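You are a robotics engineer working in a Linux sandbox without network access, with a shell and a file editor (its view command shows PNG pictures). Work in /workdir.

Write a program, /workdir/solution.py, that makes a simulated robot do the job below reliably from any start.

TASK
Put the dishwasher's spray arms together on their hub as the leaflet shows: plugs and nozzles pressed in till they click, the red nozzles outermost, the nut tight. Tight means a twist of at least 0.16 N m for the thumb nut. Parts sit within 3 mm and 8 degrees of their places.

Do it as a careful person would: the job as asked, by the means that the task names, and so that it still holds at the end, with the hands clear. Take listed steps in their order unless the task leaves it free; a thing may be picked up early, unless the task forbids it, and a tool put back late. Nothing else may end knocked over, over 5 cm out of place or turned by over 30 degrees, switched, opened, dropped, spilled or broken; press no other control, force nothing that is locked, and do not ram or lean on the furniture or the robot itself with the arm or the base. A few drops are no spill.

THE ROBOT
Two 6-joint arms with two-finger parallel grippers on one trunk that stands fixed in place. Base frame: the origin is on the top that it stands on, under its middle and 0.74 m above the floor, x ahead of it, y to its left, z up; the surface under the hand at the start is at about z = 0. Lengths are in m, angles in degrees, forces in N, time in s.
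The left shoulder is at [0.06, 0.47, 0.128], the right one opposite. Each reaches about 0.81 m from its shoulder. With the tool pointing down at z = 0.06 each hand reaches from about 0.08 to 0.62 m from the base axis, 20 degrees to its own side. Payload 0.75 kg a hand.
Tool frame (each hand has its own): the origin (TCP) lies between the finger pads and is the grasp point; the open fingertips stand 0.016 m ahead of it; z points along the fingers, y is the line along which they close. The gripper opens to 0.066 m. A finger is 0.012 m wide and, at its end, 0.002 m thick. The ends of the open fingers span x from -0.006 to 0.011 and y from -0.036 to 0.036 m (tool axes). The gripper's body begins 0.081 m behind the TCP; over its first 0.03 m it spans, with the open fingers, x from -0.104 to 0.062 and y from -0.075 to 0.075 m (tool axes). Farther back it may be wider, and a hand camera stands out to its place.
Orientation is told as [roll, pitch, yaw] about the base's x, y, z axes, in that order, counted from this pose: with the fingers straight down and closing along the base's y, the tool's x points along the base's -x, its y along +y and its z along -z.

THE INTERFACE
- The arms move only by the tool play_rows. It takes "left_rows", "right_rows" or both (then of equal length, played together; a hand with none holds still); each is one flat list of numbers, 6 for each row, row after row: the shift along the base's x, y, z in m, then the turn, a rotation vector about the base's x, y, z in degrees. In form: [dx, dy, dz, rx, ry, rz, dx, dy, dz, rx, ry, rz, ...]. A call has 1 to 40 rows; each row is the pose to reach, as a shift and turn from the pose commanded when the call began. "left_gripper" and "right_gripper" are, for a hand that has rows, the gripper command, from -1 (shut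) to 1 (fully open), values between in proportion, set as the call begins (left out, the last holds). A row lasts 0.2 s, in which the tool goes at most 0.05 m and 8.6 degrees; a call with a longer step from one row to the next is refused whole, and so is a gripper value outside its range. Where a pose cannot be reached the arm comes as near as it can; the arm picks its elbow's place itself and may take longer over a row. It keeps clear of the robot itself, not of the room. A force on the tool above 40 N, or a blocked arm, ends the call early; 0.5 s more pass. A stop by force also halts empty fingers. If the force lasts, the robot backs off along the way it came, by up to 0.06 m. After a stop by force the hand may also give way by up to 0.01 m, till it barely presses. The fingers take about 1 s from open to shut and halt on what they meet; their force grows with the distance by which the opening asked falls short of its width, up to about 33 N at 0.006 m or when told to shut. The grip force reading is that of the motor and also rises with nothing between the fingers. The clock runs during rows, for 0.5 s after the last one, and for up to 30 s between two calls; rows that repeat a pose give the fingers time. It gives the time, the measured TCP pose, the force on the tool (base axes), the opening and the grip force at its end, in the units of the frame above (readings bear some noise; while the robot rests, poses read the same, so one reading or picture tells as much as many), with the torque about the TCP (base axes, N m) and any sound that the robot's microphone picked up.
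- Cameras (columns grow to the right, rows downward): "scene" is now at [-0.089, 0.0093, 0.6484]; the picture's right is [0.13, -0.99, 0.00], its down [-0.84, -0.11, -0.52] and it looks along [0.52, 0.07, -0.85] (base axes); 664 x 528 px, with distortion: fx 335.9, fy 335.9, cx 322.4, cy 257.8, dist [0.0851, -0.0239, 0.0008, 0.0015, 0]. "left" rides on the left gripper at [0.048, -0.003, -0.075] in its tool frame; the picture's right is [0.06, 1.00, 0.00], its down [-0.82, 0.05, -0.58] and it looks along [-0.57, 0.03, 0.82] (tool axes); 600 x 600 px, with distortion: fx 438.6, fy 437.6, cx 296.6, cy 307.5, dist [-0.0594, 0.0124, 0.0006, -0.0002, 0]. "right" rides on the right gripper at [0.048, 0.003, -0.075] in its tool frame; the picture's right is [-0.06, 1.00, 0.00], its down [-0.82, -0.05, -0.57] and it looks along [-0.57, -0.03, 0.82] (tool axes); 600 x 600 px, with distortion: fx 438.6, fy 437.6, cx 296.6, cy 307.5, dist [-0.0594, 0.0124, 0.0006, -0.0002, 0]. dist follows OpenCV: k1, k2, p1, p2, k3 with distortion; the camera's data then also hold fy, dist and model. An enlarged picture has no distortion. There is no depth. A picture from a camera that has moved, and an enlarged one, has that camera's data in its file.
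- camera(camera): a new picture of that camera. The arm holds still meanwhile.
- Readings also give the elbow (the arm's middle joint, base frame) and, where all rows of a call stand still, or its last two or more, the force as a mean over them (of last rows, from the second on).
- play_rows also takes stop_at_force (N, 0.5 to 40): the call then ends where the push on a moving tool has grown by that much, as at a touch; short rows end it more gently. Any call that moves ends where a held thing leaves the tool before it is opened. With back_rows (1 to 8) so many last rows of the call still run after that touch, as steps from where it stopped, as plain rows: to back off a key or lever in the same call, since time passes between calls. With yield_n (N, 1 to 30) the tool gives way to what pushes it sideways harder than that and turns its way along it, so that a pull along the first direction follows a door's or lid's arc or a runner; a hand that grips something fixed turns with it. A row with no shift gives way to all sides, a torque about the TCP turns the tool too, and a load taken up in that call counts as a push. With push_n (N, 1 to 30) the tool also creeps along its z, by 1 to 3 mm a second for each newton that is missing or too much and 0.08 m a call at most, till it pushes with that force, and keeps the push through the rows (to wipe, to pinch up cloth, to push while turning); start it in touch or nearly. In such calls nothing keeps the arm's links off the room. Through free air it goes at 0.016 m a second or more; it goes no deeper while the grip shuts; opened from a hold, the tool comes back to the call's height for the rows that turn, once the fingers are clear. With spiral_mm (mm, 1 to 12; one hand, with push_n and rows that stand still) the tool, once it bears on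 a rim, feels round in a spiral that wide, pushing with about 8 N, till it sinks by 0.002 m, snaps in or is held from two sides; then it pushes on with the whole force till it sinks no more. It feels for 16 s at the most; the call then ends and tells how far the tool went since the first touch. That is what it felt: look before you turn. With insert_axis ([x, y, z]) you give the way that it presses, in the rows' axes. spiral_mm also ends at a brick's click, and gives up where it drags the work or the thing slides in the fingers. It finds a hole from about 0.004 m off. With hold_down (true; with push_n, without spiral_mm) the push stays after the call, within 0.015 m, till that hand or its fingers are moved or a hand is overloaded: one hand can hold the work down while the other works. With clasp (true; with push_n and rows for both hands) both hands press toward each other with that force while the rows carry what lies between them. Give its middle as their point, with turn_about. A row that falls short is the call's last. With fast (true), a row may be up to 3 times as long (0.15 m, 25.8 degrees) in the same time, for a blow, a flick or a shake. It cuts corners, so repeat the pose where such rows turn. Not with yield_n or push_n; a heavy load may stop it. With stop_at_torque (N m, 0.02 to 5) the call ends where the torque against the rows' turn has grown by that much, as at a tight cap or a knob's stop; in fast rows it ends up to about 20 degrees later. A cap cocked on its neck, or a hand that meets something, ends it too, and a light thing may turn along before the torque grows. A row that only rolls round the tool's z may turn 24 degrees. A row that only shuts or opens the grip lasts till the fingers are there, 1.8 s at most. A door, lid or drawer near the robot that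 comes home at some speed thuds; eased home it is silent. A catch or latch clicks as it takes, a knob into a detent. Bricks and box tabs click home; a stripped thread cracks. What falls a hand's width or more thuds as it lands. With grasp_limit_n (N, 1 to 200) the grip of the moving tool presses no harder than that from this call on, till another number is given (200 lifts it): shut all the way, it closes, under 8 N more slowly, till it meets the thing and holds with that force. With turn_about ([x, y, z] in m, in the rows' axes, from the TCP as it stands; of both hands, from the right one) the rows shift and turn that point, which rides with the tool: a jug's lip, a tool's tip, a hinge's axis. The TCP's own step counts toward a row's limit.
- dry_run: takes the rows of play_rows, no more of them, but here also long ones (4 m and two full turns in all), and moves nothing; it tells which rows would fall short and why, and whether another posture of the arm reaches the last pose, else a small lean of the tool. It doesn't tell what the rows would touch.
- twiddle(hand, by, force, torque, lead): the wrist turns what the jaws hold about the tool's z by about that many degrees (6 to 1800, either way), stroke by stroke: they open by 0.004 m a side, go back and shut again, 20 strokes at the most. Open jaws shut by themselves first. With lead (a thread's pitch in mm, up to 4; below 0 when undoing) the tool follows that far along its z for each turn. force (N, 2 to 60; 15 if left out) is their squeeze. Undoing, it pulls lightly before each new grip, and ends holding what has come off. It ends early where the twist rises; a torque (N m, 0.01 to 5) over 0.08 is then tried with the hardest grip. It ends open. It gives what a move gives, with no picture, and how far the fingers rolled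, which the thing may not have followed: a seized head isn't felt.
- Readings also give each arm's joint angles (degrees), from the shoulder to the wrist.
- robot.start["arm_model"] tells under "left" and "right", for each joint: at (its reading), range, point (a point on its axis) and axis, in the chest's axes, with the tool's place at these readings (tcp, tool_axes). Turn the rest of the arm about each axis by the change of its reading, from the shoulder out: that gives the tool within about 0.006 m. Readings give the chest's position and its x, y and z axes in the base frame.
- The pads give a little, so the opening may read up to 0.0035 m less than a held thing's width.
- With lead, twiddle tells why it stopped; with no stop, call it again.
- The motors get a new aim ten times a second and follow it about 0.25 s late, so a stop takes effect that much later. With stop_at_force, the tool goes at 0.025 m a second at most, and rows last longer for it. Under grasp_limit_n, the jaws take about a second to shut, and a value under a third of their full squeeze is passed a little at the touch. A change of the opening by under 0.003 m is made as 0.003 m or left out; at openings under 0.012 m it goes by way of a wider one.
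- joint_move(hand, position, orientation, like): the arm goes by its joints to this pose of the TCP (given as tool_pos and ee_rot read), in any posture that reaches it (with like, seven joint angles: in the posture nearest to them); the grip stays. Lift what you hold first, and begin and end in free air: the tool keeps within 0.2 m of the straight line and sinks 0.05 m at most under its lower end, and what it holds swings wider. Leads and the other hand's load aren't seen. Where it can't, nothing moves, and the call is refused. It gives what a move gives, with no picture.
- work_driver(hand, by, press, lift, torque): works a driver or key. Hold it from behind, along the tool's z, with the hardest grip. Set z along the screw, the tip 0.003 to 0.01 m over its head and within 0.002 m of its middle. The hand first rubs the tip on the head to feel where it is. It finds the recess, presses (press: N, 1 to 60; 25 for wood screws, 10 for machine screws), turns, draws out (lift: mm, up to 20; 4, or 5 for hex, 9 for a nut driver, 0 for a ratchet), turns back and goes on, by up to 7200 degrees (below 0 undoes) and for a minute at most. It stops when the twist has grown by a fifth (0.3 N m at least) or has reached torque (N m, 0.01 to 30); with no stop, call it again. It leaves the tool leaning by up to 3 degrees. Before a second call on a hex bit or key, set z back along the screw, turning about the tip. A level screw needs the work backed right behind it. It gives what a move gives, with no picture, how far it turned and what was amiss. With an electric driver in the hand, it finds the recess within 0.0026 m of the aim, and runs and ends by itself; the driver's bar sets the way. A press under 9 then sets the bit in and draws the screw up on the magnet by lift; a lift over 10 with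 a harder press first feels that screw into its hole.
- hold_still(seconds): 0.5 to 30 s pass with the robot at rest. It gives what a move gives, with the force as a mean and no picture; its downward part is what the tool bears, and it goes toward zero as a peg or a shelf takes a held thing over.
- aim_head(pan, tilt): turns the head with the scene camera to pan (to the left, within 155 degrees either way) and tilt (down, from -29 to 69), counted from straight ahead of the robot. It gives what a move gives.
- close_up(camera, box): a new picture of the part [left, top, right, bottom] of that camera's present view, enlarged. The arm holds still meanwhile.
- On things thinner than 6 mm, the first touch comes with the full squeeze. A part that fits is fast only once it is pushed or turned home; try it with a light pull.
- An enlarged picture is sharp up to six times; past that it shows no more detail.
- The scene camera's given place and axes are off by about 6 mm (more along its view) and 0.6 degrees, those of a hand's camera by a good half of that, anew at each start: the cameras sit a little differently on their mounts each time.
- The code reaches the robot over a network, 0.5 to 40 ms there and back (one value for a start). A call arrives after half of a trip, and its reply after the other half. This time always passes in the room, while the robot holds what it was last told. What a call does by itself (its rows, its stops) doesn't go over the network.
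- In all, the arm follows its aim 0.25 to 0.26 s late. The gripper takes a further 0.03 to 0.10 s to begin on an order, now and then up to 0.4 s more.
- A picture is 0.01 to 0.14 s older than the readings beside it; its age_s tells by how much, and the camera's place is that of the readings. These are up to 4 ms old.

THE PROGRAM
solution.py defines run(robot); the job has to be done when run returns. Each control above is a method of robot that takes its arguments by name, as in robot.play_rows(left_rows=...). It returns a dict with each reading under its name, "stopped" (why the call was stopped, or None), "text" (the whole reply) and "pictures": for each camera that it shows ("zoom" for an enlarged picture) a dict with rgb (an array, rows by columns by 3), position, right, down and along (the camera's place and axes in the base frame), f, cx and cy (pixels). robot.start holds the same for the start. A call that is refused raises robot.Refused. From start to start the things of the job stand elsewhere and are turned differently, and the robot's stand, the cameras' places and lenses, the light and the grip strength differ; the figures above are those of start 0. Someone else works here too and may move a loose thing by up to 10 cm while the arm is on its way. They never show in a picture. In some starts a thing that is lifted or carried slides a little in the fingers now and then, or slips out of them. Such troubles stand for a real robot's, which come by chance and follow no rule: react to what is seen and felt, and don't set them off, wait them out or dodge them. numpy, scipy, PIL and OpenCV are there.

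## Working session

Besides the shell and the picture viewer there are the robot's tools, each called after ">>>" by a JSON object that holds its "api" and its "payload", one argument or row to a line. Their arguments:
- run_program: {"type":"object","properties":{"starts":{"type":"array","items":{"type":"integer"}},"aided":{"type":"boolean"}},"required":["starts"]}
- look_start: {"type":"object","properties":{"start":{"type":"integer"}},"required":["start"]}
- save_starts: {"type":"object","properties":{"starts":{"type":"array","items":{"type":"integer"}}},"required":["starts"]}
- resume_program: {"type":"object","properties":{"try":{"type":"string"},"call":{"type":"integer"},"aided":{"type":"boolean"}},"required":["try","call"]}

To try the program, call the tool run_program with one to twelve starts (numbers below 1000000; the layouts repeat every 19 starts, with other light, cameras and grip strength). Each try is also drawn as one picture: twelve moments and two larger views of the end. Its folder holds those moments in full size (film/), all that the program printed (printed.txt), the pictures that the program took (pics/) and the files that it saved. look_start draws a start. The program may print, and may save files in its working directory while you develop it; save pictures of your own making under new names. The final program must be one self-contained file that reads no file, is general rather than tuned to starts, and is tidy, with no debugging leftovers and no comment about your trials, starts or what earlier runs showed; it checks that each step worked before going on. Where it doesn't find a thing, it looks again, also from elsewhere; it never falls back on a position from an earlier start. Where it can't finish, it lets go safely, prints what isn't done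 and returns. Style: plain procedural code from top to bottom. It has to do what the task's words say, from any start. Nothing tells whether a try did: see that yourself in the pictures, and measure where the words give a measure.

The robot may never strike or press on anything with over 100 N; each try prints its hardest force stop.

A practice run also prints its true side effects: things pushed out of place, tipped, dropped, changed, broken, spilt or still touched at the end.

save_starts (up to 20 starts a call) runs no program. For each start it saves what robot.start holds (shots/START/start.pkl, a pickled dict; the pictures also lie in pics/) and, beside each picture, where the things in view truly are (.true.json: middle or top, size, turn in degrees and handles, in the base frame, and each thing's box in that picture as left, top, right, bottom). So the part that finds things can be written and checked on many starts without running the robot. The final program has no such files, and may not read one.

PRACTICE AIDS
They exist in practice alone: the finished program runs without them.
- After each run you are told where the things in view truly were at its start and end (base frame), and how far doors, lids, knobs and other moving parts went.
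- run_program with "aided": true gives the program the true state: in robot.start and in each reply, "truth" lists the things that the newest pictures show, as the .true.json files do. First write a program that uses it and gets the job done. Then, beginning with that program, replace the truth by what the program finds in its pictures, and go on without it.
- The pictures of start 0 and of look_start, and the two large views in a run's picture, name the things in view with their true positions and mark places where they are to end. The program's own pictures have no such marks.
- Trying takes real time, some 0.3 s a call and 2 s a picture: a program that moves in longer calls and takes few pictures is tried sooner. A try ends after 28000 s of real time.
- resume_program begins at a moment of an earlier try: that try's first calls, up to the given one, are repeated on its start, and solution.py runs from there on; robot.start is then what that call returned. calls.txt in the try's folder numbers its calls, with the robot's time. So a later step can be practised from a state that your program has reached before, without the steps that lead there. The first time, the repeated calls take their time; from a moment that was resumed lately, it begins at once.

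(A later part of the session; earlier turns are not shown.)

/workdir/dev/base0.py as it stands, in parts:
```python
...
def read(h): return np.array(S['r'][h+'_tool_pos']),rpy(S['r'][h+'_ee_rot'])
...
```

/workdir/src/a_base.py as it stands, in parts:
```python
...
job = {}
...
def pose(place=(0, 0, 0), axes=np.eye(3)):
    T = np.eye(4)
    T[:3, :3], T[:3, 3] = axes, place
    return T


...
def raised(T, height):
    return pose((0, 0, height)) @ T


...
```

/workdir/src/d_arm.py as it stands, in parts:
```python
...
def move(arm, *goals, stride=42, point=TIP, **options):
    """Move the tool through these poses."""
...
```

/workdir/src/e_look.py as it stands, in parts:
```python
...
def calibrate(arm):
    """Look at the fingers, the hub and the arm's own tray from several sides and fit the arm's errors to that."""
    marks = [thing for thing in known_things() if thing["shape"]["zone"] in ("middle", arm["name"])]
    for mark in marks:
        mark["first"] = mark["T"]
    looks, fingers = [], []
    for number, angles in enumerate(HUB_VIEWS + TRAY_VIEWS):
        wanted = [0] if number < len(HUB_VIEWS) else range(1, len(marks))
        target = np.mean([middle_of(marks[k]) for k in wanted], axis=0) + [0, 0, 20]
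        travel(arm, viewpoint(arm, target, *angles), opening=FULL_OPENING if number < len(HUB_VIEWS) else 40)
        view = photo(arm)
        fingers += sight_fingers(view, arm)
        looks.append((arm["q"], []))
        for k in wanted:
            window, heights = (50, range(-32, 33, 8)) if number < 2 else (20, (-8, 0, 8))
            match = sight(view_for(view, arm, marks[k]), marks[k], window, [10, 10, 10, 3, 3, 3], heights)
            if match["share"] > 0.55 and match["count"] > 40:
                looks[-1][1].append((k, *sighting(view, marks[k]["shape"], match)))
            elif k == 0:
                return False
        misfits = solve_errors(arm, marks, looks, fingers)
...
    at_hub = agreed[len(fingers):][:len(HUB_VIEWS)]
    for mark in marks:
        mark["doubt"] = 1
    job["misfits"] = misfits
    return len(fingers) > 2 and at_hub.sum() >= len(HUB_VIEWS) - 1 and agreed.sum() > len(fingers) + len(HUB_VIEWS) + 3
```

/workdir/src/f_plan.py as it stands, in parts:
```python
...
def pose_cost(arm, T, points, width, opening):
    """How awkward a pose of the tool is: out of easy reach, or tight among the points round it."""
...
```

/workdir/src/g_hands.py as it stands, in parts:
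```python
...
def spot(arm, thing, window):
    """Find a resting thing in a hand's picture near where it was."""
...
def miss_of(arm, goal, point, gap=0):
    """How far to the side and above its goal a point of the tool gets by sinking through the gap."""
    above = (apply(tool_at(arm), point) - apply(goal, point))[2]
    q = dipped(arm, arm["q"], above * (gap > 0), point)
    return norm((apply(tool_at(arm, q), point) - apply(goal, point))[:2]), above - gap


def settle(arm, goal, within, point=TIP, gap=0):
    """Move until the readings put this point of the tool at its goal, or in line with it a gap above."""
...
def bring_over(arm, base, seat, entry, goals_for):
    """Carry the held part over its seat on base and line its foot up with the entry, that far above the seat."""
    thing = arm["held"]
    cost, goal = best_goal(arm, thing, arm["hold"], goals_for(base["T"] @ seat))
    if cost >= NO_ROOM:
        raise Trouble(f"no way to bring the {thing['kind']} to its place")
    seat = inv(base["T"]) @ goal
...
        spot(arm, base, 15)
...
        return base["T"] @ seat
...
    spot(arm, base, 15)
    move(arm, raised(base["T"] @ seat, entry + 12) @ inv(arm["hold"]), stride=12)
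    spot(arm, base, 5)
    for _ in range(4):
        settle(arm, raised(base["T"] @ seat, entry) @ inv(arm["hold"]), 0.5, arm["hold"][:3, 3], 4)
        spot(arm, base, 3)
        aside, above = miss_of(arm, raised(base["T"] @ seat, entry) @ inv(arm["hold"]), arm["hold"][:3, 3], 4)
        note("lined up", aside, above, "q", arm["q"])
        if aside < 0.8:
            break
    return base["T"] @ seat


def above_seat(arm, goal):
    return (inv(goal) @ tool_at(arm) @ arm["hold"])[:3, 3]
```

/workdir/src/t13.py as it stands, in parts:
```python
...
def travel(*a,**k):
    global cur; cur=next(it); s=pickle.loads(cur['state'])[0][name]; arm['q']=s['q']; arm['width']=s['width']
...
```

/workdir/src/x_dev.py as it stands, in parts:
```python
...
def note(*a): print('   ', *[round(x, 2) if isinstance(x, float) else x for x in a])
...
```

```bash
cd /workdir/src; cat e_look.py f_plan.py
```

```text
# ---------------------------------------------------------------- finding the parts

PARTS = ["hub", "wide arm", "narrow arm", "ring", "spacer", "nut"] + 2 * ["plug"] + 2 * ["red nozzle"] + 4 * ["white nozzle"]
ZONES = {"left": ((110, 60), (560, 580)), "middle": ((110, -250), (560, 250)), "right": ((110, -620), (560, -80))}
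TRAY_FLOOR = 4.75
RESTING = [5, 5, 0.5, 0.4, 0.4, 3]


def photo(arm):
    picture = job["robot"].camera(camera=arm["name"])["pictures"][arm["name"]]
    return make_view(picture, camera_at(arm, arm["q"]))


def known_things(*but):
    return [thing for thing in things if thing["T"] is not None and all(thing is not other for other in but)]


def middle_of(thing):
    return apply(thing["T"], [0, 0, thing["shape"]["grip"]])


def view_for(view, arm, thing):
    """A hand's view of a thing, with the fingers and the things near it in the way."""
    fingers = [apply(tool_at(arm), finger_corners(arm["width"], side)) for side in (1, -1)]
    near = [other for other in known_things(thing) if norm(middle_of(other) - middle_of(thing)) < 170]
    return dict(covered(view, fingers), others=[(other["shape"], other["T"]) for other in near])


def spun(T, shape, angles):
    """The pose turned about the upright line through the shape's middle."""
    middle = apply(T, [0, 0, shape["grip"]])
    return [pose(middle, turn(z=angle)) @ pose(-middle) @ T for angle in angles]


def tumbles_of(shape):
    """The other ways in which a small part can rest on the origin: on its side or on its head."""
    lying = pose((0, 0, shape["radius"]), turn(y=90)) @ pose((0, 0, -shape["grip"]))
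    head_down = [] if shape.get("reversible") else [pose((0, 0, shape["height"]), turn(y=180))]
    return spun(lying, shape, range(0, 360, 15)) + head_down


def lowest_point(shape, T):
    return T[2, 3] + min(0, shape["height"] * T[2, 2]) - shape["radius"] * norm(T[:2, 2])


def grounded(view, shape, T):
    """The pose slid along the line of sight until it rests on the tray or the table, whichever shows round it."""
    around = circle(shape["radius"] + 4, count=24) + apply(T, [0, 0, shape["grip"]]) * [1, 1, 0] + [0, 0, 3]
    pixels = project(view, around)
    seen = ~hidden_by(shape, apply(inv(T), around), apply(inv(T), view["T"][:3, 3]), 1) & (sample(view["free"], pixels) > 0)
    floor = TRAY_FLOOR * (sample(colour_mask(view, "blue"), pixels[seen]).sum() > 0.6 * seen.sum())
    ray = apply(T, [0, 0, shape["grip"]]) - view["T"][:3, 3]
    return pose(ray / ray[2] * (floor - lowest_point(shape, T))) @ T


def best_match(view, shape, hits, spread, reaches):
    results = [dict(fit(view, shape, T, spread, reaches), guess=T, score=score) for score, T in hits]
    return max(results, key=lambda result: result["share"] + result["score"], default=dict(share=0.0, score=0.0))


def scan(view, thing, low, high):
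    """The best match for a loose thing between these corners of the table, however it lies."""
    shape = thing["shape"]
    view = covered(view, [apply(other["T"], solid) for other in known_things(thing) for solid in other["shape"]["solids"]])
    places = grid(low, high, shape["step"]) + [0, 0, 3]
    if "boss" in shape:
        hits = [hit for _, T in search(view, shape["boss"], [np.eye(4)], places, 4)
                for hit in search(view, shape, spun(T, shape, np.arange(-90, 90, 1.5)), grid((-2, -2), (2, 2), 2))]
    else:
        hits = search(view, shape, [np.eye(4)], places, 3)
        if thing["kind"] != "hub" and max([0] + [score for score, _ in hits]) < 0.33:
            hits += search(view, shape, tumbles_of(shape), places, 3)
    return dict(best_match(view, shape, hits, [3, 3, 3, 2, 2, 2], (3, 2, 2)), view=view)


def scene_views():
    """With the arms out of the way, enlarged pictures of the table's left, middle and right."""
    robot, views = job["robot"], {}
    for arm in arms.values():
        park(arm)
    picture = robot.camera(camera="scene")["pictures"]["scene"]
    whole = make_view(picture, camera_pose(picture))
    for name, (low, high) in ZONES.items():
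        pixels = project(whole, np.array([[x, y, 20] for x, y in (low, high, (low[0], high[1]), (high[0], low[1]))]))
        box = np.clip([pixels.min(0), pixels.max(0)], 0, np.array(whole["free"].shape[::-1]) - 1)
        zoom = robot.close_up(camera="scene", box=box.ravel().astype(int).tolist())["pictures"]["zoom"]
        views[name] = make_view(zoom, camera_pose(zoom))
    return whole, views


def find_trays(view):
    """The outlines of the two biggest blue patches in the middle of the table, the right one first."""
    places = grid((130, -620), (580, 620), 4) + [0, 0, 8]
    blue = sample(colour_mask(view, "tray"), project(view, places)).reshape(len(np.unique(places[:, 1])), -1)
    patches = cv2.findContours(cv2.morphologyEx(blue.astype(np.uint8), cv2.MORPH_OPEN, np.ones((2, 2))),
                               cv2.RETR_EXTERNAL, cv2.CHAIN_APPROX_SIMPLE)[0]
    boxes = [cv2.boxPoints(cv2.minAreaRect(patch)) * 4 + [130, -620] for patch in sorted(patches, key=cv2.contourArea)[-2:]]
    return sorted(boxes, key=lambda box: box[:, 1].mean())


def survey(wanted, views):
    """Find these things in the scene camera's views."""
    for thing in wanted:
        thing["T"] = None
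    for thing in wanted:
        for zone in (thing["shape"]["zone"], "middle"):
            match = scan(views[zone], thing, *ZONES[zone])
            if match["share"] > 0.5 and match["score"] > 0.15:
                thing.update(T=grounded(match["view"], thing["shape"], match["guess"]), doubt=8)
                break


def sight(view, thing, window, spread=RESTING, heights=(0,)):
    """Look for a thing within window of where it was and as it lay."""
    shape, T = thing["shape"], thing["T"]
    if tilt_of(T) < 20:
        shape = shape.get("head", shape)
    angles = np.arange(-6, 6.1, 1.5) if "boss" in shape else (-12, 0, 12) if 45 < tilt_of(T) < 135 else (0,)
    rests = [raised(rest, height) for rest in spun(T, shape, angles) for height in heights]
    hits = search(view, shape, rests, grid((-window, -window), (window, window), shape["step"]), 2)
    return best_match(view, shape, hits, spread, (16, 12, 8, 5, 3, 2) if len(heights) > 1 else (8, 5, 3, 2))


# ---------------------------------------------------------------- learning where the hands truly are

ERROR_SPREAD = np.array([1, 0.7, 0.7, 2, 2, 2, 8, 8, 3, 4, 4, 4, 0.4, 0.4, 0.4])
HUB_VIEWS = [(10, 0, 0, 18), (25, 20, 60, 12), (10, -15, 105, 22), (35, 0, 0, 10), (25, -20, -60, 22), (10, 15, -105, 14)]
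TRAY_VIEWS = [(5, -12, -70, 15), (-5, 0, 0, 15), (10, 12, 70, 15)]


def viewpoint(arm, target, lean, side, roll, below):
    """A pose well above the work that shows the camera the target, as near to these angles as the arm gets."""
    changes = [(share, extra) for share in (1, 0.7, 0.4, 0) for extra in range(-30, 25, 6)]
    for share, extra in sorted(changes, key=lambda change: abs(change[1]) - 50 * change[0]):
        axes = turn(z=bearing_of(arm, target)) @ turn(x=share * side) @ turn(y=-lean - extra) @ turn(z=share * roll) @ DOWN
        ray = axes @ turn(y=-below)[:, 2]
        T = pose(target - axes @ arm["mount"][:3, 3] - 290 * ray, axes)
        T = pose(ray * min((TRAVEL_HEIGHT + 15 - apply(T, TIP)[2]) / ray[2], 0)) @ T
        if pose_cost(arm, T, job["fixtures"], 0, 0) < NO_ROOM / 2:
            return T
    raise Trouble(f"the {arm['name']} hand cannot get a view of the work")


def sighting(view, shape, match):
    """What a match says of the shape's pose as the camera sees it, and how firmly."""
    seen = inv(view["T"]) @ match["T"] @ pose((0, 0, shape["grip"]))
    noise = inv(match["weight"] + 1e-6 * np.eye(6)) + np.diag([0.15, 0.15, 0.15, 0.1, 0.1, 0.1]) ** 2
    noise[:3, :3] += np.outer(inv(seen)[:3, 3], inv(seen)[:3, 3]) * (0.1 / shape["radius"]) ** 2
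    return inv(seen), np.linalg.cholesky(inv(noise)).T


def sight_fingers(view, arm):
    """Match the fingers, first to the outline of what is black and then to the picture itself."""
    shape, spread = finger_shape(arm["width"]), [4, 4, 4, 0.3, 0.3, 0.3]
    black = np.dstack([cv2.GaussianBlur(200 * (view["rgb"].max(2) < 70).astype(np.float32), (0, 0), 1)] * 3)
    rough = fit(dict(view, soft=black), shape, tool_at(arm), spread, (40, 30, 20, 12, 8, 5, 3))
    match = fit(view, shape, rough["T"], spread, (2, 2))
    return [sighting(view, shape, match)] if match["share"] > 0.8 else []


def solve_errors(arm, marks, looks, fingers):
    """Fit the arm's errors and the places of the marks to all sightings; gives each sighting's misfit."""
    def misfits(numbers):
        arm["error"] = numbers[:15]
        for mark, (x, y, angle) in zip(marks, numbers[15:].reshape(-1, 3)):
            mark["T"] = pose((x, y, 0)) @ spun(mark["first"], mark["shape"], [angle])[0]
        middles = [mark["T"] @ pose((0, 0, mark["shape"]["grip"])) for mark in marks]
        rows = [firmness @ change_of(back @ inv(arm["mount"] @ nudge(numbers[9:15]))) for back, firmness in fingers]
        for q, sightings in looks:
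            camera = inv(camera_at(arm, q))
            rows += [firmness @ change_of(back @ camera @ middles[k]) for k, back, firmness in sightings]
        return np.concatenate([*rows, numbers / spreads])

    spreads = np.r_[ERROR_SPREAD, np.ravel([(mark["doubt"], mark["doubt"], 5) for mark in marks])]
    start = np.r_[arm["error"], np.ravel([(*(middle_of(mark) - middle_of(dict(mark, T=mark["first"])))[:2], 0) for mark in marks])]
    result = least_squares(misfits, start, x_scale=spreads, loss="soft_l1", f_scale=2, ftol=1e-3, max_nfev=25)
    return norm(misfits(result.x)[:-len(spreads)].reshape(-1, 6), axis=1)


def calibrate(arm):
    """Look at the fingers, the hub and the arm's own tray from several sides and fit the arm's errors to that."""
    marks = [thing for thing in known_things() if thing["shape"]["zone"] in ("middle", arm["name"])]
    for mark in marks:
        mark["first"] = mark["T"]
    looks, fingers = [], []
    for number, angles in enumerate(HUB_VIEWS + TRAY_VIEWS):
        wanted = [0] if number < len(HUB_VIEWS) else range(1, len(marks))
        target = np.mean([middle_of(marks[k]) for k in wanted], axis=0) + [0, 0, 20]
        travel(arm, viewpoint(arm, target, *angles), opening=FULL_OPENING if number < len(HUB_VIEWS) else 40)
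        view = photo(arm)
        fingers += sight_fingers(view, arm)
        looks.append((arm["q"], []))
        for k in wanted:
            window, heights = (50, range(-32, 33, 8)) if number < 2 else (20, (-8, 0, 8))
            match = sight(view_for(view, arm, marks[k]), marks[k], window, [10, 10, 10, 3, 3, 3], heights)
            if match["share"] > 0.55 and match["count"] > 40:
                looks[-1][1].append((k, *sighting(view, marks[k]["shape"], match)))
            elif k == 0:
                return False
        misfits = solve_errors(arm, marks, looks, fingers)
    agreed = misfits < 6
    at_hub = agreed[len(fingers):][:len(HUB_VIEWS)]
    for mark in marks:
        mark["doubt"] = 1
    job["misfits"] = misfits
    return len(fingers) > 2 and at_hub.sum() >= len(HUB_VIEWS) - 1 and agreed.sum() > len(fingers) + len(HUB_VIEWS) + 3


# ---------------------------------------------------------------- choosing how to hold and where to go

BODY = np.array([[-104, -75, -200], [66, 75, -81]])
CAMERA = np.array([[25, -25, -100], [72, 25, -62]])
FINGER_TIP = np.array([[-1.7, 0], [8.4, 1.8]])
FINGER_ROOT = np.array([[-25, 0], [21, 31.5]])
LEANS = (0, 12, 24, 35, -12, -24)
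NO_ROOM = 20


def corners_of(box):
    return np.array(np.meshgrid(*box.T)).reshape(3, -1).T


def fixtures(trays):
    """Points on the trays' rims and on the robot's post and bases, and fences beyond the trays."""
    right, left = trays
    points = [along_line(np.r_[a, 12], np.r_[b, 12])[0] for tray in trays for a, b in zip(tray, np.roll(tray, 1, 0))]
    for z in range(10, 330, 20):
        points.append(circle(50, z))
        points += [circle(100 if z < 40 else 70, z, 24) + arm["shoulder"] * [1, 1, 0] for arm in arms.values() if z < 180]
        points.append(grid((left[:, 0].max() + 30 + 0.3 * z, left[:, 1].min() - 40), (left[:, 0].max() + 30 + 0.3 * z, 600), 25) + [0, 0, z])
        for y in max(585, left[:, 1].max() + 30), min(-585, right[:, 1].min() - 180):
            points.append(grid((100, y), (600, y), 25) + [0, 0, z])
    for z in (20, 50, 80, 120):
        points.append(grid((330, right[:, 1].min() - 200), (600, right[:, 1].min() - 10 - 0.2 * z), 25) + [0, 0, z])
    return np.vstack(points)


def surroundings(place, *but):
    points = np.vstack([job["fixtures"], *[apply(thing["T"], thing["shape"]["points"][::2]) for thing in known_things(*but)]])
    return points[norm(points[:, :2] - place[:2], axis=1) < 260]


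def gap_to(points, low, high):
    return norm(np.maximum(np.maximum(low - points, points - high), 0), axis=1).min(initial=100)


def pose_cost(arm, T, points, width, opening):
    """How awkward a pose of the tool is: out of easy reach, or tight among the points round it."""
    if not (reachable(arm, T) and reachable(arm, raised(T, TRAVEL_HEIGHT - apply(T, TIP)[2]), 28)):
        return np.inf
    q, local = joints_for(arm, T), apply(inv(T), points)
    body = min(gap_to(local, *BODY), gap_to(local, *CAMERA), apply(T, corners_of(BODY))[:, 2].min() - TRAY_FLOOR)
    back = np.clip((TIP[2] - local[:, 2]) / 66, 0, 1)[:, None, None]
    low, high = (FINGER_TIP + (FINGER_ROOT - FINGER_TIP) * back + [[0, width / 2], [0, opening / 2]]).transpose(1, 0, 2)
    local[:, 1] = np.abs(local[:, 1])
    fingers = gap_to(local, np.c_[low, np.full(len(low), -81)], np.c_[high, np.full(len(low), TIP[2])])
    tight = 0.3 * max(4 - fingers, 0) ** 2 + 0.12 * max(14 - body, 0) ** 2
    awkward = abs(q[5]) / 90 + max(62 - q[2], 0) / 10 + max(45 - q[4], 0) / 15 + max(abs(q[3]) - 45, 0) / 15
    return tight + awkward + (1 + T[2, 2]) * 6 + abs(T[2, 1]) * 4


def widths_of(thing):
    """The width that the fingers close on, and how wide they open round it."""
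    width = 2 * thing["shape"]["radius"]
    return width, min(width + (9 if width < 20 else 14), FULL_OPENING)


def grips(thing):
    """Poses of the tool in which its pads lie flat on the sides of a thing."""
    shape, T = thing["shape"], thing["T"]
    low = T[2, 3] + shape["tips"] if tilt_of(T) < 45 else lowest_point(shape, T) + 2
    if 45 < tilt_of(T) < 135:
        ways = [(heading(T[:3, 2]) + yaw, lean, side) for yaw in (0, 180) for lean in (*LEANS, -36, 50) for side in (0, 15, -15)]
    else:
        yaws = (0, 180) if "boss" in shape else range(0, 360, 15)
        ways = [(heading(T[:3, 0]) + yaw, lean, 0) for yaw in yaws for lean in (*LEANS, -36, 50)]
    for yaw, lean, side in ways:
        axes = turn(z=yaw) @ turn(x=side) @ turn(y=-lean) @ DOWN
        room = middle_of(thing)[2] - low - abs(axes[2, :2]) @ [5, widths_of(thing)[1] / 2]
        depth = np.clip(room / -axes[2, 2], 1, 12)
        yield pose(middle_of(thing), axes) @ pose((0 if thing["kind"] == "nut" else -TIP[0], 0, depth - TIP[2]))


def best_goal(arm, thing, hold, goals):
    """Of goals, each a pose of the thing and a price, the one that suits this hold best: its cost and pose."""
    best, points = (np.inf, None), surroundings(goals[0][0][:3, 3], thing)
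    for goal, price, upright_hand in goals:
        T = goal @ inv(hold)
        if price < best[0] and T[2, 2] < (-0.997 if upright_hand else -0.5):
            best = min(best, (price + pose_cost(arm, T, points, *widths_of(thing)), goal), key=lambda pair: pair[0])
    return best


def best_grip(arm, thing, goals):
    """The best grip on a thing from which one of the goals can be reached, or None."""
    points = surroundings(middle_of(thing), thing)
    costed = sorted(((pose_cost(arm, T, points, *widths_of(thing)), T) for T in grips(thing)), key=lambda pair: pair[0])
    best, onward = (2 * NO_ROOM, None), {}
    for cost, T in costed:
        if cost >= min(best[0], NO_ROOM):
            break
        hold = inv(T) @ thing["T"]
        slant = tuple(np.round(10 * hold[:3, 2])) + (round(hold[1, 1]) * ("boss" in thing["shape"]),)
        if slant not in onward:
            onward[slant] = best_goal(arm, thing, hold, goals)[0]
        if onward[slant] < NO_ROOM:
            best = min(best, (cost + onward[slant], T), key=lambda pair: pair[0])
    return best[1]


def all_round(T, price=0.0, upright_hand=False):
    """Goals that leave a round part's turn about its own axis free."""
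    return [(T @ pose(axes=turn(z=angle)), price, upright_hand) for angle in range(0, 360, 15)]
```

```bash
cd /workdir/src; cat g_hands.py h_job.py x_dev.py x_main.py
```

```text
# ---------------------------------------------------------------- picking and placing

CLOSE_BY = [5, 5, 1, 0.5, 0.5, 3]
SLIDES = [(x, 0, z, 0, angle, 0) for angle in (0, 12, -12) for z in (0, 4, -4) for x in (0, 4, -4)]


def shift_thing(thing, T):
    """Note a thing's new pose; what is fitted to it goes along."""
    change = T @ inv(thing["T"])
    thing["T"] = T
    for other in things:
        if other["base"] is thing:
            shift_thing(other, change @ other["T"])


def check_grip(arm):
    thing = arm["held"]
    if abs(arm["width"] - arm["closed_on"]) > 4:
        arm["held"], thing["T"] = None, None
        raise Trouble(f"the {thing['kind']} slipped out of the fingers")


def look(arm):
    """A picture from a hand. What the hand holds may have slid, so it is measured in that picture."""
    view, thing = photo(arm), arm["held"]
    if thing:
        check_grip(arm)
        tool, best = tool_at(arm), dict(share=0.0)
        thing["T"] = tool @ arm["hold"]
        own_view = view_for(view, arm, thing)
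        for slide in SLIDES:
            match = fit(own_view, thing["shape"], tool @ nudge(slide) @ arm["hold"], [2] * 6, (12, 8, 5, 3, 2))
            best = max(best, match, key=lambda match: match["share"])
            if best["share"] > 0.7:
                break
        if best["share"] < 0.5:
            raise Trouble(f"the {thing['kind']} cannot be made out between the fingers")
        note("hold", change_of(inv(tool) @ best["T"] @ inv(arm["hold"])), best["share"], best["count"], slide)
        thing["T"], arm["hold"] = best["T"], inv(tool) @ best["T"]
    return view


def spot(arm, thing, window):
    """Find a resting thing in a hand's picture near where it was."""
    view = view_for(look(arm), arm, thing)
    match = sight(view, thing, window, CLOSE_BY)
    note("spot", thing["kind"], (match.get("T", thing["T"]) - thing["T"])[:3, 3], change_of(match.get("T", thing["T"]) @ inv(thing["T"]))[3:], match["share"], match.get("count"))
    if match["share"] < 0.55 or match["count"] < 40:
        raise Trouble(f"the {thing['kind']} is not where it was")
    shift_thing(thing, match["T"])


def dipped(arm, q, depth, point):
    """The joints with the shoulder alone turned, so far that this point of the tool sinks by depth."""
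    return q - np.eye(6)[1] * depth / jacobian(arm, q, point)[2, 1]


def miss_of(arm, goal, point, gap=0):
    """How far to the side and above its goal a point of the tool gets by sinking through the gap."""
    above = (apply(tool_at(arm), point) - apply(goal, point))[2]
    q = dipped(arm, arm["q"], above * (gap > 0), point)
    return norm((apply(tool_at(arm, q), point) - apply(goal, point))[:2]), above - gap


def settle(arm, goal, within, point=TIP, gap=0):
    """Move until the readings put this point of the tool at its goal, or in line with it a gap above."""
    hover = tool_at(arm, dipped(arm, joints_for(arm, goal), -gap, point))
    for attempt in range(10):
        move(arm, hover, stride=10, point=point)
        aside, above = miss_of(arm, goal, point, gap)
        if aside < within + 0.04 * attempt and abs(above) < 1 + 0.25 * gap + 0.1 * attempt:
            break
    note("settle", attempt, aside, above)


def backed_off(T, distance):
    """A grip's pose drawn back as steeply as the space between its fingers allows."""
    up = np.array([0, 0, 1]) - T[2, 1] * T[:3, 1]
    return pose(distance * up / norm(up)) @ T


def relax(arm):
    """Stop pushing, without moving."""
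    drive(arm, [arm["q"]] * 2, touching=True)


def take(arm, thing, grip):
    """Pick a thing up with this grip, looking at it twice on the way down."""
    hold = inv(grip) @ thing["T"]
    width, opening = widths_of(thing)
    travel(arm, backed_off(grip, 60), opening=min(opening + 25, FULL_OPENING))
    spot(arm, thing, 25)
    move(arm, backed_off(thing["T"] @ inv(hold), 24), stride=25)
    spot(arm, thing, 8)
    grip = thing["T"] @ inv(hold)
    move(arm, backed_off(grip, 16), opening=opening)
    settle(arm, grip, 1)
    set_fingers(arm, 0)
    note("width", arm["width"], width, apply(inv(grip) @ tool_at(arm), TIP) - TIP)
    if not -4.5 < arm["width"] - width < 2:
        set_fingers(arm, opening)
        raise Trouble(f"the fingers did not close on the {thing['kind']}")
    hold = inv(tool_at(arm)) @ thing["T"]
    hold[1, 3] -= apply(hold, [0, 0, thing["shape"]["grip"]])[1]
    arm.update(held=thing, hold=hold, closed_on=arm["width"])
    goal = raised(tool_at(arm), 30)
    move(arm, goal, stride=10)
    note("lifted", apply(tool_at(arm), TIP) - apply(goal, TIP), arm["slack"][:, 0])


def let_go(arm, rise):
    thing = arm["held"]
    thing["T"], arm["held"] = tool_at(arm) @ arm["hold"], None
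    relax(arm)
    set_fingers(arm, widths_of(thing)[1])
    move(arm, backed_off(tool_at(arm), rise), stride=20)


def bear_down(arm, path, push):
    """Follow a path of joint angles and bear down at its end with this force."""
    forces = [0] * len(path) + [push / 3, 2 * push / 3, push, push]
    return drive(arm, path + [path[-1]] * 4, push=np.outer(forces, [0, 0, -1]), touching=True)


def dip(arm, depth, push, point):
    """Sink by the shoulder alone, so that friction keeps the other joints where they were lined up."""
    depths = np.linspace(0, depth, int(depth / 2.5) + 2)[1:]
    return bear_down(arm, [dipped(arm, arm["q"], depth, point) for depth in depths], push)


def lower(arm, goal, push, stride=10):
    return bear_down(arm, [joints_for(arm, T) for T in between(arm, tool_at(arm), goal, stride)], push)


def bring_over(arm, base, seat, entry, goals_for):
    """Carry the held part over its seat on base and line its foot up with the entry, that far above the seat."""
    thing = arm["held"]
    cost, goal = best_goal(arm, thing, arm["hold"], goals_for(base["T"] @ seat))
    if cost >= NO_ROOM:
        raise Trouble(f"no way to bring the {thing['kind']} to its place")
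    seat = inv(base["T"]) @ goal
    travel(arm, raised(goal, entry + 28) @ inv(arm["hold"]))
    spot(arm, base, 15)
    move(arm, raised(base["T"] @ seat, entry + 12) @ inv(arm["hold"]), stride=12)
    spot(arm, base, 5)
    for _ in range(4):
        settle(arm, raised(base["T"] @ seat, entry) @ inv(arm["hold"]), 0.5, arm["hold"][:3, 3], 4)
        spot(arm, base, 3)
        aside, above = miss_of(arm, raised(base["T"] @ seat, entry) @ inv(arm["hold"]), arm["hold"][:3, 3], 4)
        note("lined up", aside, above, "q", arm["q"])
        if aside < 0.8:
            break
    return base["T"] @ seat


def above_seat(arm, goal):
    return (inv(goal) @ tool_at(arm) @ arm["hold"])[:3, 3]


# ---------------------------------------------------------------- the job

def the(kind):
    return next(thing for thing in things if thing["kind"] == kind)


def place_for_hub(hub):
    """The nearest place to slide the hub to where both hands work on it with ease."""
    here = hub["T"][:3, 3]
    points = surroundings(here, *[thing for thing in things if thing["fitted"]])
    points = points[points[:, 2] < 40, :2]
    least = min(norm(points - here[:2], axis=1).min() - 1, 85)
    best = (np.inf, here)
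    for place in [here * [1, 1, 0], *grid((250, -160), (340, 100), 10)]:
        way = np.linspace(here[:2], place[:2], 8)
        reach = {name: norm(place[:2] - arm["shoulder"][:2]) for name, arm in arms.items()}
        cost = max(reach["right"] - 485, 0) + max(reach["left"] - 560, 0) + 0.15 * norm(place - here)
        if cost < best[0] and norm(points - way[:, None], axis=2).min() > least:
            best = (cost, place)
    return best[1]


def slide_hub(arm, hub, place):
    """Take the spindle low down and drag the hub to this place."""
    way = (place - hub["T"][:3, 3]) * [1, 1, 0]
    low = max(thing["T"][2, 3] + thing["shape"].get("seat", thing["shape"]["height"]) for thing in things if thing["fitted"])
    points, options = surroundings(place, hub), []
    for yaw in range(0, 360, 15):
        for lean in (15, 25, 35):
            T = tool_pose(hub["T"][:3, 3] + [0, 0, low + 14], yaw, lean) @ pose((0, 0, 6))
            cost = sum(pose_cost(arm, pose(shift) @ T, points, 14, 40) for shift in (0 * way, way))
            options.append((cost + 8 * (1 - (T[:3, 1] @ way / norm(way)) ** 2), T))
    cost, grip = min(options, key=lambda option: option[0])
    if cost > 2 * NO_ROOM:
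        raise Trouble("the hub is out of reach")
    hold = inv(grip) @ hub["T"]
    travel(arm, raised(grip, 175 - apply(grip, TIP)[2]), opening=FULL_OPENING)
    spot(arm, hub, 20)
    move(arm, hub["T"] @ inv(hold), stride=25, opening=40)
    set_fingers(arm, 0)
    note("spindle", arm["name"], arm["width"])
    if not 9 < arm["width"] < 17:
        raise Trouble("the fingers did not close on the spindle")
    goal, hold, drag = tool_at(arm), inv(tool_at(arm)) @ hub["T"], np.zeros(3)
    for _ in range(8):
        way = (place - (tool_at(arm) @ hold)[:3, 3]) * [1, 1, 0]
        note("drag", way, change_of(inv(goal) @ tool_at(arm)))
        if norm(way) < 8:
            break
        step = way * min(0.8, 60 / norm(way))
        path = [joints_for(arm, T) for T in between(arm, goal, pose(step) @ goal, 6)]
        drags = np.linspace(drag, 3 * way / norm(way), len(path))
        drive(arm, path, push=drags, touching=True)
        goal, drag = pose(step) @ goal, drags[-1]
    relax(arm)
    shift_thing(hub, pose(((tool_at(arm) @ hold) - hub["T"])[:3, 3] * [1, 1, 0]) @ hub["T"])
    set_fingers(arm, FULL_OPENING)
    move(arm, raised(tool_at(arm), TRAVEL_HEIGHT - apply(tool_at(arm), TIP)[2]))
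    spot(arm, hub, 20)


def goals_on_spindle(thing):
    """A spray arm goes on across the right arm's line of reach, which brings both its ends within that reach."""
    def goals(T):
        across = bearing_of(arms["right"], T[:3, 3]) + 90
        return [(goal, (wrap(heading(goal[:3, 0]) - across, 180) / 12) ** 2 * ("boss" in thing["shape"]), thing["kind"] == "nut")
                for goal, _, _ in all_round(T)]
    return goals


def fetch(arm, thing, goals):
    grip = best_grip(arm, thing, goals)
    if grip is None:
        raise Trouble(f"no grip on the {thing['kind']}")
    take(arm, thing, grip)


def stack(thing, height):
    """Slide a part down the spindle to this height."""
    arm, hub, seat = arms["left"], the("hub"), pose((0, 0, height))
    fetch(arm, thing, goals_on_spindle(thing)(hub["T"] @ seat))
    goal = bring_over(arm, hub, seat, 145 - height, goals_on_spindle(thing))
    dip(arm, 12, 0, arm["hold"][:3, 3])
    note("dipped", above_seat(arm, goal))
    reply = lower(arm, goal @ inv(arm["hold"]), 3)
    note("above seat", above_seat(arm, goal), reply["left_contact_force"])
    let_go(arm, 170 - height)
    thing.update(T=goal, base=hub, fitted=True)
    spot(arm, hub, 5)
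    m = fit(view_for(photo(arm), arm, thing), thing["shape"], thing["T"], [1, 1, 4, 2, 2, 3], (12, 8, 5, 3, 2))
    note("sits", change_of(inv(thing["T"]) @ m["T"]), m["share"], m["count"])


def push_in(thing, base, offset):
    """Stand a plug or nozzle in the hole at this offset along a spray arm and press it home."""
    arm, shape = arms["right"], thing["shape"]
    seat = pose((offset, 0, base["shape"]["top"] - shape["stem"]))
    fetch(arm, thing, all_round(base["T"] @ seat))
    goal = bring_over(arm, base, seat, shape["stem"], all_round)
    reply = dip(arm, 9, 0, arm["hold"][:3, 3])
    note("dip", above_seat(arm, goal), reply["right_contact_force"])
    for push in (1, 3, 6):
        reply = dip(arm, 3, push, arm["hold"][:3, 3])
        note("push", push, above_seat(arm, goal), reply["right_contact_force"])
        photo(arm)
    let_go(arm, 35)
    thing.update(base=base)
    spot(arm, base, 5)
    m = fit(view_for(photo(arm), arm, thing), shape["head"], base["T"] @ seat @ pose((0, 0, 2)), [.3, .3, 4, 1, 1, 1], (12, 8, 5, 3, 2))
    note("stands", change_of(inv(base["T"] @ seat) @ m["T"]), m["share"])
    thing["T"] = m["T"]
    top = apply(thing["T"], [0, 0, shape["height"]])
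    points = surroundings(top, thing)
    poses = [tool_pose(top, yaw, lean) @ pose((-4 * np.sign(lean), 0, 0)) for yaw in range(0, 360, 15) for lean in (0, 12, 24)]
    T = min(poses, key=lambda T: pose_cost(arm, T, points, 0, 0))
    move(arm, raised(T, 15), opening=0)
    settle(arm, T, 0.7, gap=4)
    dip(arm, 5, 3, TIP)
    q = arm["q"]
    for push in (8, 12, 16, 20, 24, 28, 32):
        reply = drive(arm, [q] * 4, push=np.outer(push + np.array([-3, -1.5, 0, 0]), [0, 0, -1]), touching=True)
        note("press", push, apply(tool_at(arm), TIP) - apply(T, TIP), reply["right_contact_force"], reply.get("sound"))
        job["robot"].camera(camera="scene")
        if "click" in reply["text"]:
            break
    drive(arm, [q] * 4, push=np.outer(push * np.array([0.6, 0.3, 0, 0]), [0, 0, -1]), touching=True)
    move(arm, raised(T, 30), stride=15, opening=40)
    thing.update(T=base["T"] @ seat, fitted=True)
    spot(arm, base, 5)
    m = fit(view_for(photo(arm), arm, thing), shape["head"], base["T"] @ seat, [.3, .3, 4, 1, 1, 1], (12, 8, 5, 3, 2))
    note("sits", change_of(inv(base["T"] @ seat) @ m["T"]), m["share"])


def get_ready(robot):
    job["robot"] = robot
    arms.update({name: set_up_arm(name, robot.start) for name in ("left", "right")})
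    things[:] = [dict(kind=kind, shape=SHAPES[kind], T=None, base=None, fitted=kind == "hub") for kind in PARTS]
    take_readings(robot.start)
    for arm in arms.values():
        take_command(arm)
    robot.aim_head(pan=0, tilt=56)
    whole, views = scene_views()
    survey(things, views)
    job["fixtures"] = fixtures(find_trays(whole))
    hub = the("hub")
    for number, arm in enumerate(sorted(arms.values(), key=lambda arm: norm(arm["shoulder"] - hub["T"][:3, 3]))):
        for attempt in range(3):
            ok = calibrate(arm)
            note("calibrated", arm["name"], ok, arm["error"], job.get("misfits"))
            if ok:
                break
            survey(things, scene_views()[1])
        place = place_for_hub(hub)
        if number == 0 and norm((place - hub["T"][:3, 3])[:2]) > 5:
            slide_hub(arm, hub, place)
        park(arm)


# ---- development only
import pickle, time, os
np.set_printoptions(precision=2, suppress=True, linewidth=200)
def note(*a): print('   ', *[round(x, 2) if isinstance(x, float) else x for x in a])
def dump_state():
    idx = lambda t: None if t is None else [k for k, o in enumerate(things) if o is t][0]
    return pickle.dumps(({n: dict(a, held=idx(a['held'])) for n, a in arms.items()}, [{k: idx(v) if k == 'base' else v for k, v in t.items() if k != 'shape'} for t in things], {k: v for k, v in job.items() if k != 'robot'}))
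def load_state(b):
    A, T, J = pickle.loads(b); things[:] = [dict(t, shape=SHAPES[t['kind']]) for t in T]; job.update(J)
    for t in things: t['base'] = None if t.get('base') is None else things[t['base']]
    arms.update({n: dict(a, held=None if a['held'] is None else things[a['held']]) for n, a in A.items()})
class Spy:
    def __init__(s, robot):
        s.r = robot; s.start = robot.start; s.Refused = robot.Refused; s.n = 0; s.t0 = time.time(); s.t = robot.start.get('t'); s.truth = robot.start.get('truth'); s.log = []
    def __getattr__(s, name):
        def call(**kw):
            r = getattr(s.r, name)(**kw); s.n += 1; s.t = r.get('t', s.t)
            if r.get('truth'): s.truth = r['truth']
            d = {k: v for k, v in r.items() if k != 'pictures'}
            if r.get('pictures'):
                d['pictures'] = {}
                for c, p in r['pictures'].items():
                    d['pictures'][c] = {k: v for k, v in p.items() if k != 'rgb'}
                    cv2.imwrite(f'c{s.n:04d}.png', p['rgb'][:, :, ::-1], [cv2.IMWRITE_PNG_COMPRESSION, 1])
            s.log.append(dict(n=s.n, call=name, kw=kw, reply=d, tag=job.get('tag'), state=dump_state() if r.get('pictures') else None))
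            if r.get('stopped'): print(f'  [{s.n}] STOP', r['stopped'])
            snd = [l for l in r.get('text', '').split('\n') if 'sound' in l.lower() or 'heard' in l.lower()]
            if snd: print(f'  [{s.n}]', snd)
            return r
        return call
    def save(s):
        st = {k: v for k, v in s.start.items() if k != 'pictures'}; st['pictures'] = {c: {k: v for k, v in p.items() if k != 'rgb'} for c, p in s.start.get('pictures', {}).items()}
        pickle.dump((st, s.log), open('log.pkl', 'wb'))
        print('calls', s.n, 'sim', s.t, 'real', round(time.time() - s.t0))

def checkpoint(name):
    r = job['robot']; job['t'] = r.t; job['n'] = r.n + job.get('n0', 0); open(f'cp_{name}.pkl', 'wb').write(dump_state()); print(f'== {name}: call {r.n + job.get("n0", 0)} t {r.t}')
def restore(robot):
    """on a resumed try, load the checkpoint whose joint readings match"""
    import glob
    if robot.start['t'] < 1: return None
    for f in sorted(glob.glob('/workdir/runs/*/cp_*.pkl'), key=os.path.getmtime, reverse=True):
        A = pickle.load(open(f, 'rb'))[0]
        if all(np.abs(inverse(a, read_pose(robot.start, n)) - a['q']).max() < 0.25 for n, a in A.items()) and abs(pickle.load(open(f, 'rb'))[2].get('t', -9) - robot.start['t']) < 3:
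            load_state(open(f, 'rb').read()); job['robot'] = robot; job['n0'] = job['n']; print('restored', f); return os.path.basename(f)[3:-4]
    raise Exception('no checkpoint')
def run(robot):
    robot = Spy(robot); at = restore(robot)
    plugs = lambda: [t for t in things if t['kind'] == 'plug']
    steps = [('ready', lambda: get_ready(robot)),
             ('ring', lambda: stack(the('ring'), 49)),
             ('wide', lambda: (stack(the('wide arm'), 58), park(arms['left']))),
             ('plug1', lambda: push_in(plugs()[0], the('wide arm'), 118)),
             ('plug2', lambda: (push_in(plugs()[1], the('wide arm'), -118), park(arms['right']))),
             ('spacer', lambda: stack(the('spacer'), 86)),
             ('narrow', lambda: (stack(the('narrow arm'), 106), park(arms['left']))),
             ]
    try:
        for name, step in steps:
            if at:
                at = None if at == name else at
                continue
            step(); checkpoint(name)
    except Trouble as e:
        print('TROUBLE', e)
    finally:
        robot.save()
```

```bash
cd /workdir/src; python3 - <<'E'
import re
s=open('g_hands.py').read()
old=s[s.index('    travel(arm, raised(goal, entry + 28) @ inv(arm["hold"]))'):s.index('def above_seat')]
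new='''    hover = raised(goal, entry + 28) @ inv(arm["hold"])
    if "boss" in thing["shape"]:
        beside = [hover @ pose((0, side, 0)) for side in (60, -60)]
        travel(arm, min(beside, key=lambda T: pose_cost(arm, T, job["fixtures"], 0, 0)))
        spot(arm, base, 15)
        move(arm, raised(base["T"] @ seat, entry + 20) @ inv(arm["hold"]), stride=20)
        settle(arm, raised(base["T"] @ seat, entry) @ inv(arm["hold"]), 1, arm["hold"][:3, 3], 6)
        return base["T"] @ seat
    travel(arm, hover)
    spot(arm, base, 15)
    move(arm, raised(base["T"] @ seat, entry + 12) @ inv(arm["hold"]), stride=12)
    spot(arm, base, 5)
    for _ in range(4):
        settle(arm, raised(base["T"] @ seat, entry) @ inv(arm["hold"]), 0.5, arm["hold"][:3, 3], 4)
        spot(arm, base, 3)
        aside, above = miss_of(arm, raised(base["T"] @ seat, entry) @ inv(arm["hold"]), arm["hold"][:3, 3], 4)
        note("lined up", aside, above, "q", arm["q"])
        if aside < 0.8:
            break
    return base["T"] @ seat


'''
s=s.replace(old,new)
open('g_hands.py','w').write(s)
s=open('e_look.py').read()
s=s.replace("agreed = misfits < 6","agreed = misfits < 11")
open('e_look.py','w').write(s)
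E
sh dev.sh; cat dev.sh mk.sh; ls /workdir/runs; cat lib.py v.py
```

```text
./mk.sh a_base.py b_shapes.py c_see.py d_arm.py e_look.py f_plan.py g_hands.py h_job.py x_dev.py x_main.py
#!/bin/bash
cd /workdir/src; cat "$@" > ../solution.py; python3 -m py_compile ../solution.py
002_start6
003_start6
004_start6
005_start6
006_start1
007_start1
008_start0
009_start0
010_start0
010_start12
010_start14
010_start8
011_start0
012_start0
012_start13
012_start6
013_start0
013_start8
014_start0
014_start13
014_start6
015_start6
016_start0
016_start8
017_start0
017_start8
import glob,pickle,sys,os
def use(*files):
    g=sys._getframe(1).f_globals; globals()['G']=g
    for f in files: exec(compile(open('/workdir/src/'+f).read(),f,'exec'),g)
def load(run):
    d=glob.glob(f'/workdir/runs/{run}')[0]; st,L=pickle.load(open(d+'/log.pkl','rb'))
    for l in L: l['file']=f"{d}/c{l['n']:04d}.png"
    return st,L
def picture(l):
    import cv2
    p=dict(list(l['reply']['pictures'].values())[0]); p['rgb']=cv2.imread(l['file'])[:,:,::-1].copy(); return p
sys.path.append('/workdir/dev')
from mont import mont
def overlay(view,items,scale=1,crop=None):
    import cv2,numpy as np
    g=G
    im=cv2.resize(view['rgb'][:,:,::-1],None,fx=scale,fy=scale,interpolation=cv2.INTER_CUBIC); allu=[]
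    for it in items:
        P,U,N=g['outline'](view,*it); ok=g['sample'](view['free'],U)>0
        if not ok.any(): continue
        o,s=g['edges_across'](view,U[ok],N[ok],2); good=((s>0)&(abs(o)<1.2)).any(1); allu.append(U[ok])
        for u,k in zip(U[ok],good): cv2.circle(im,tuple(int(v) for v in np.round(((u+.5)*scale-.5)*16)),16,(0,255,0) if k else (255,0,255),-1,cv2.LINE_AA,4)
    if crop and allu:
        u=np.vstack(allu)*scale; c=(u.min(0)+u.max(0))/2; h=(u.max(0)-u.min(0)).max()/2*crop
        im=im[int(max(0,c[1]-h)):int(c[1]+h),int(max(0,c[0]-h)):int(c[0]+h)]
    return im
NAME={'spray arm hub':'hub','bearing ring':'ring','wide wash arm':'wide arm','spacer bush':'spacer','narrow rinse arm':'narrow arm','flush plug':'plug','white nozzle':'white nozzle','red nozzle':'red nozzle','thumb nut':'nut'}
def fit_dims(build,d,sig,V,spread,rounds=(6,4,3,2,2,2),minshare=0.45):
    import numpy as np
    from scipy.spatial import cKDTree
    g=G; d=np.array(d,float)+1e-3; d0=d.copy(); n=len(d); V=[[v,T] for v,T in V]
    for reach in rounds:
        sh=build(d); shs=[build(d+1e-3*e) for e in np.eye(n)]; H=np.diag(1/np.square(sig)); b=H@(d0-d); shares=[]
        for it in V:
            v=it[0]; f=g['fit'](v,sh,it[1],spread,reaches=(reach+2,reach,2)); T=it[1]=f['T']; shares.append(f['share'])
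            if f['share']<minshare: continue
            P,U,N=g['outline'](v,sh,T); ok=g['sample'](v['free'],U)>0; P,U,N=P[ok],U[ok],N[ok]; J=[]
            for s in shs:
                P2,U2,_=g['outline'](v,s,T); dist,j=cKDTree(P2).query(P); J.append(((U2[j]-U)*N).sum(1)/1e-3*(dist<0.01))
            for e in np.eye(6): J.append(((g['project'](v,g['apply'](T@g['nudge'](e*1e-3),P))-U)*N).sum(1)/1e-3)
            J=np.array(J).T; o,s=g['edges_across'](v,U,N,reach); w=max(reach/2.5,.7); votes=s*np.exp(-.5*(o/w)**2); k=votes.argmax(1); r=np.arange(len(k))
            W=J.T*votes[r,k]; A=W@J; A[n:,n:]+=np.diag(1/np.square(spread)); c=W@o[r,k]; K=A[:n,n:]@np.linalg.inv(A[n:,n:])
            H=H+A[:n,:n]-K@A[n:,:n]; b=b+c[:n]-K@c[n:]
        d=d+np.linalg.solve(H,b)*1.3; print(d,'share',np.mean(shares).round(2))
    print('sd',np.sqrt(np.diag(np.linalg.inv(H))))
    return d,V
def tracks(run):
    """(name, commanded joint path, q before, q after, log entry) for each play_rows call"""
    import numpy as np
    from scipy.spatial.transform import Rotation
    g=G; st,L=load(run); A=pickle.loads([l for l in L if l['state']][0]['state'])[0]; aim={}; out=[]; prev=st
    for l in L:
        r=l['reply']
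        if l['call']=='joint_move': aim[l['kw']['hand']]=g['pose'](1000*np.array(l['kw']['position']),Rotation.from_euler('xyz',l['kw']['orientation'],degrees=True).as_matrix()@g['DOWN'])
        if l['call']=='play_rows':
            for n in A:
                if n+'_rows' in l['kw']:
                    R=np.reshape(l['kw'][n+'_rows'],(-1,6)); Ts=[aim[n]]+[g['pose'](aim[n][:3,3]+1000*x[:3],g['turn'](*x[3:])@aim[n][:3,:3]) for x in R]
                    out.append((n,np.array([g['inverse'](A[n],T) for T in Ts]),g['inverse'](A[n],g['read_pose'](prev,n)),g['inverse'](A[n],g['read_pose'](r,n)),l,A[n]))
                    aim[n]=g['read_pose'](r,n) if r['stopped'] else Ts[-1]
        if 'left_tool_pos' in r: prev=r
    return out
"""v.py run n [n...]: pictures with the known things drawn in"""
import sys; sys.path.insert(0,'/workdir/src')
from lib import *
use('a_base.py','b_shapes.py','c_see.py','d_arm.py','e_look.py','f_plan.py','g_hands.py','h_job.py','x_dev.py')
ims=[]; plain='-p' in sys.argv
for a in sys.argv[1:]:
    if a=='-p': continue
    if 'start' in a: st,L=load(a); P=[l for l in L if l['state']]; n0=L[0]['n']; continue
    l=P[int(a)] if int(a)<0 else [l for l in P if l['n']>=int(a)][0]; load_state(l['state']); p=picture(l); c=l['kw']['camera']
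    if c=='scene': v=make_view(p,camera_pose(p)); items=[(t['shape'],t['T']) for t in known_things()]
    else:
        arm=arms[c]; v=make_view(p,camera_at(arm,arm['q']))
        if arm['held']: arm['held']['T']=tool_at(arm)@arm['hold']
        items=[(t['shape'],t['T']) for t in known_things() if norm(middle_of(t)-tool_at(arm)[:3,3])<330 and apply(inv(v['T']),middle_of(t))[2]>20]
    im=overlay(v,[] if plain else items); cv2.putText(im,f"{l['n']}",(4,20),0,0.6,(0,255,255),1); ims.append(im)
mont(ims,min(3,len(ims)),600)
```

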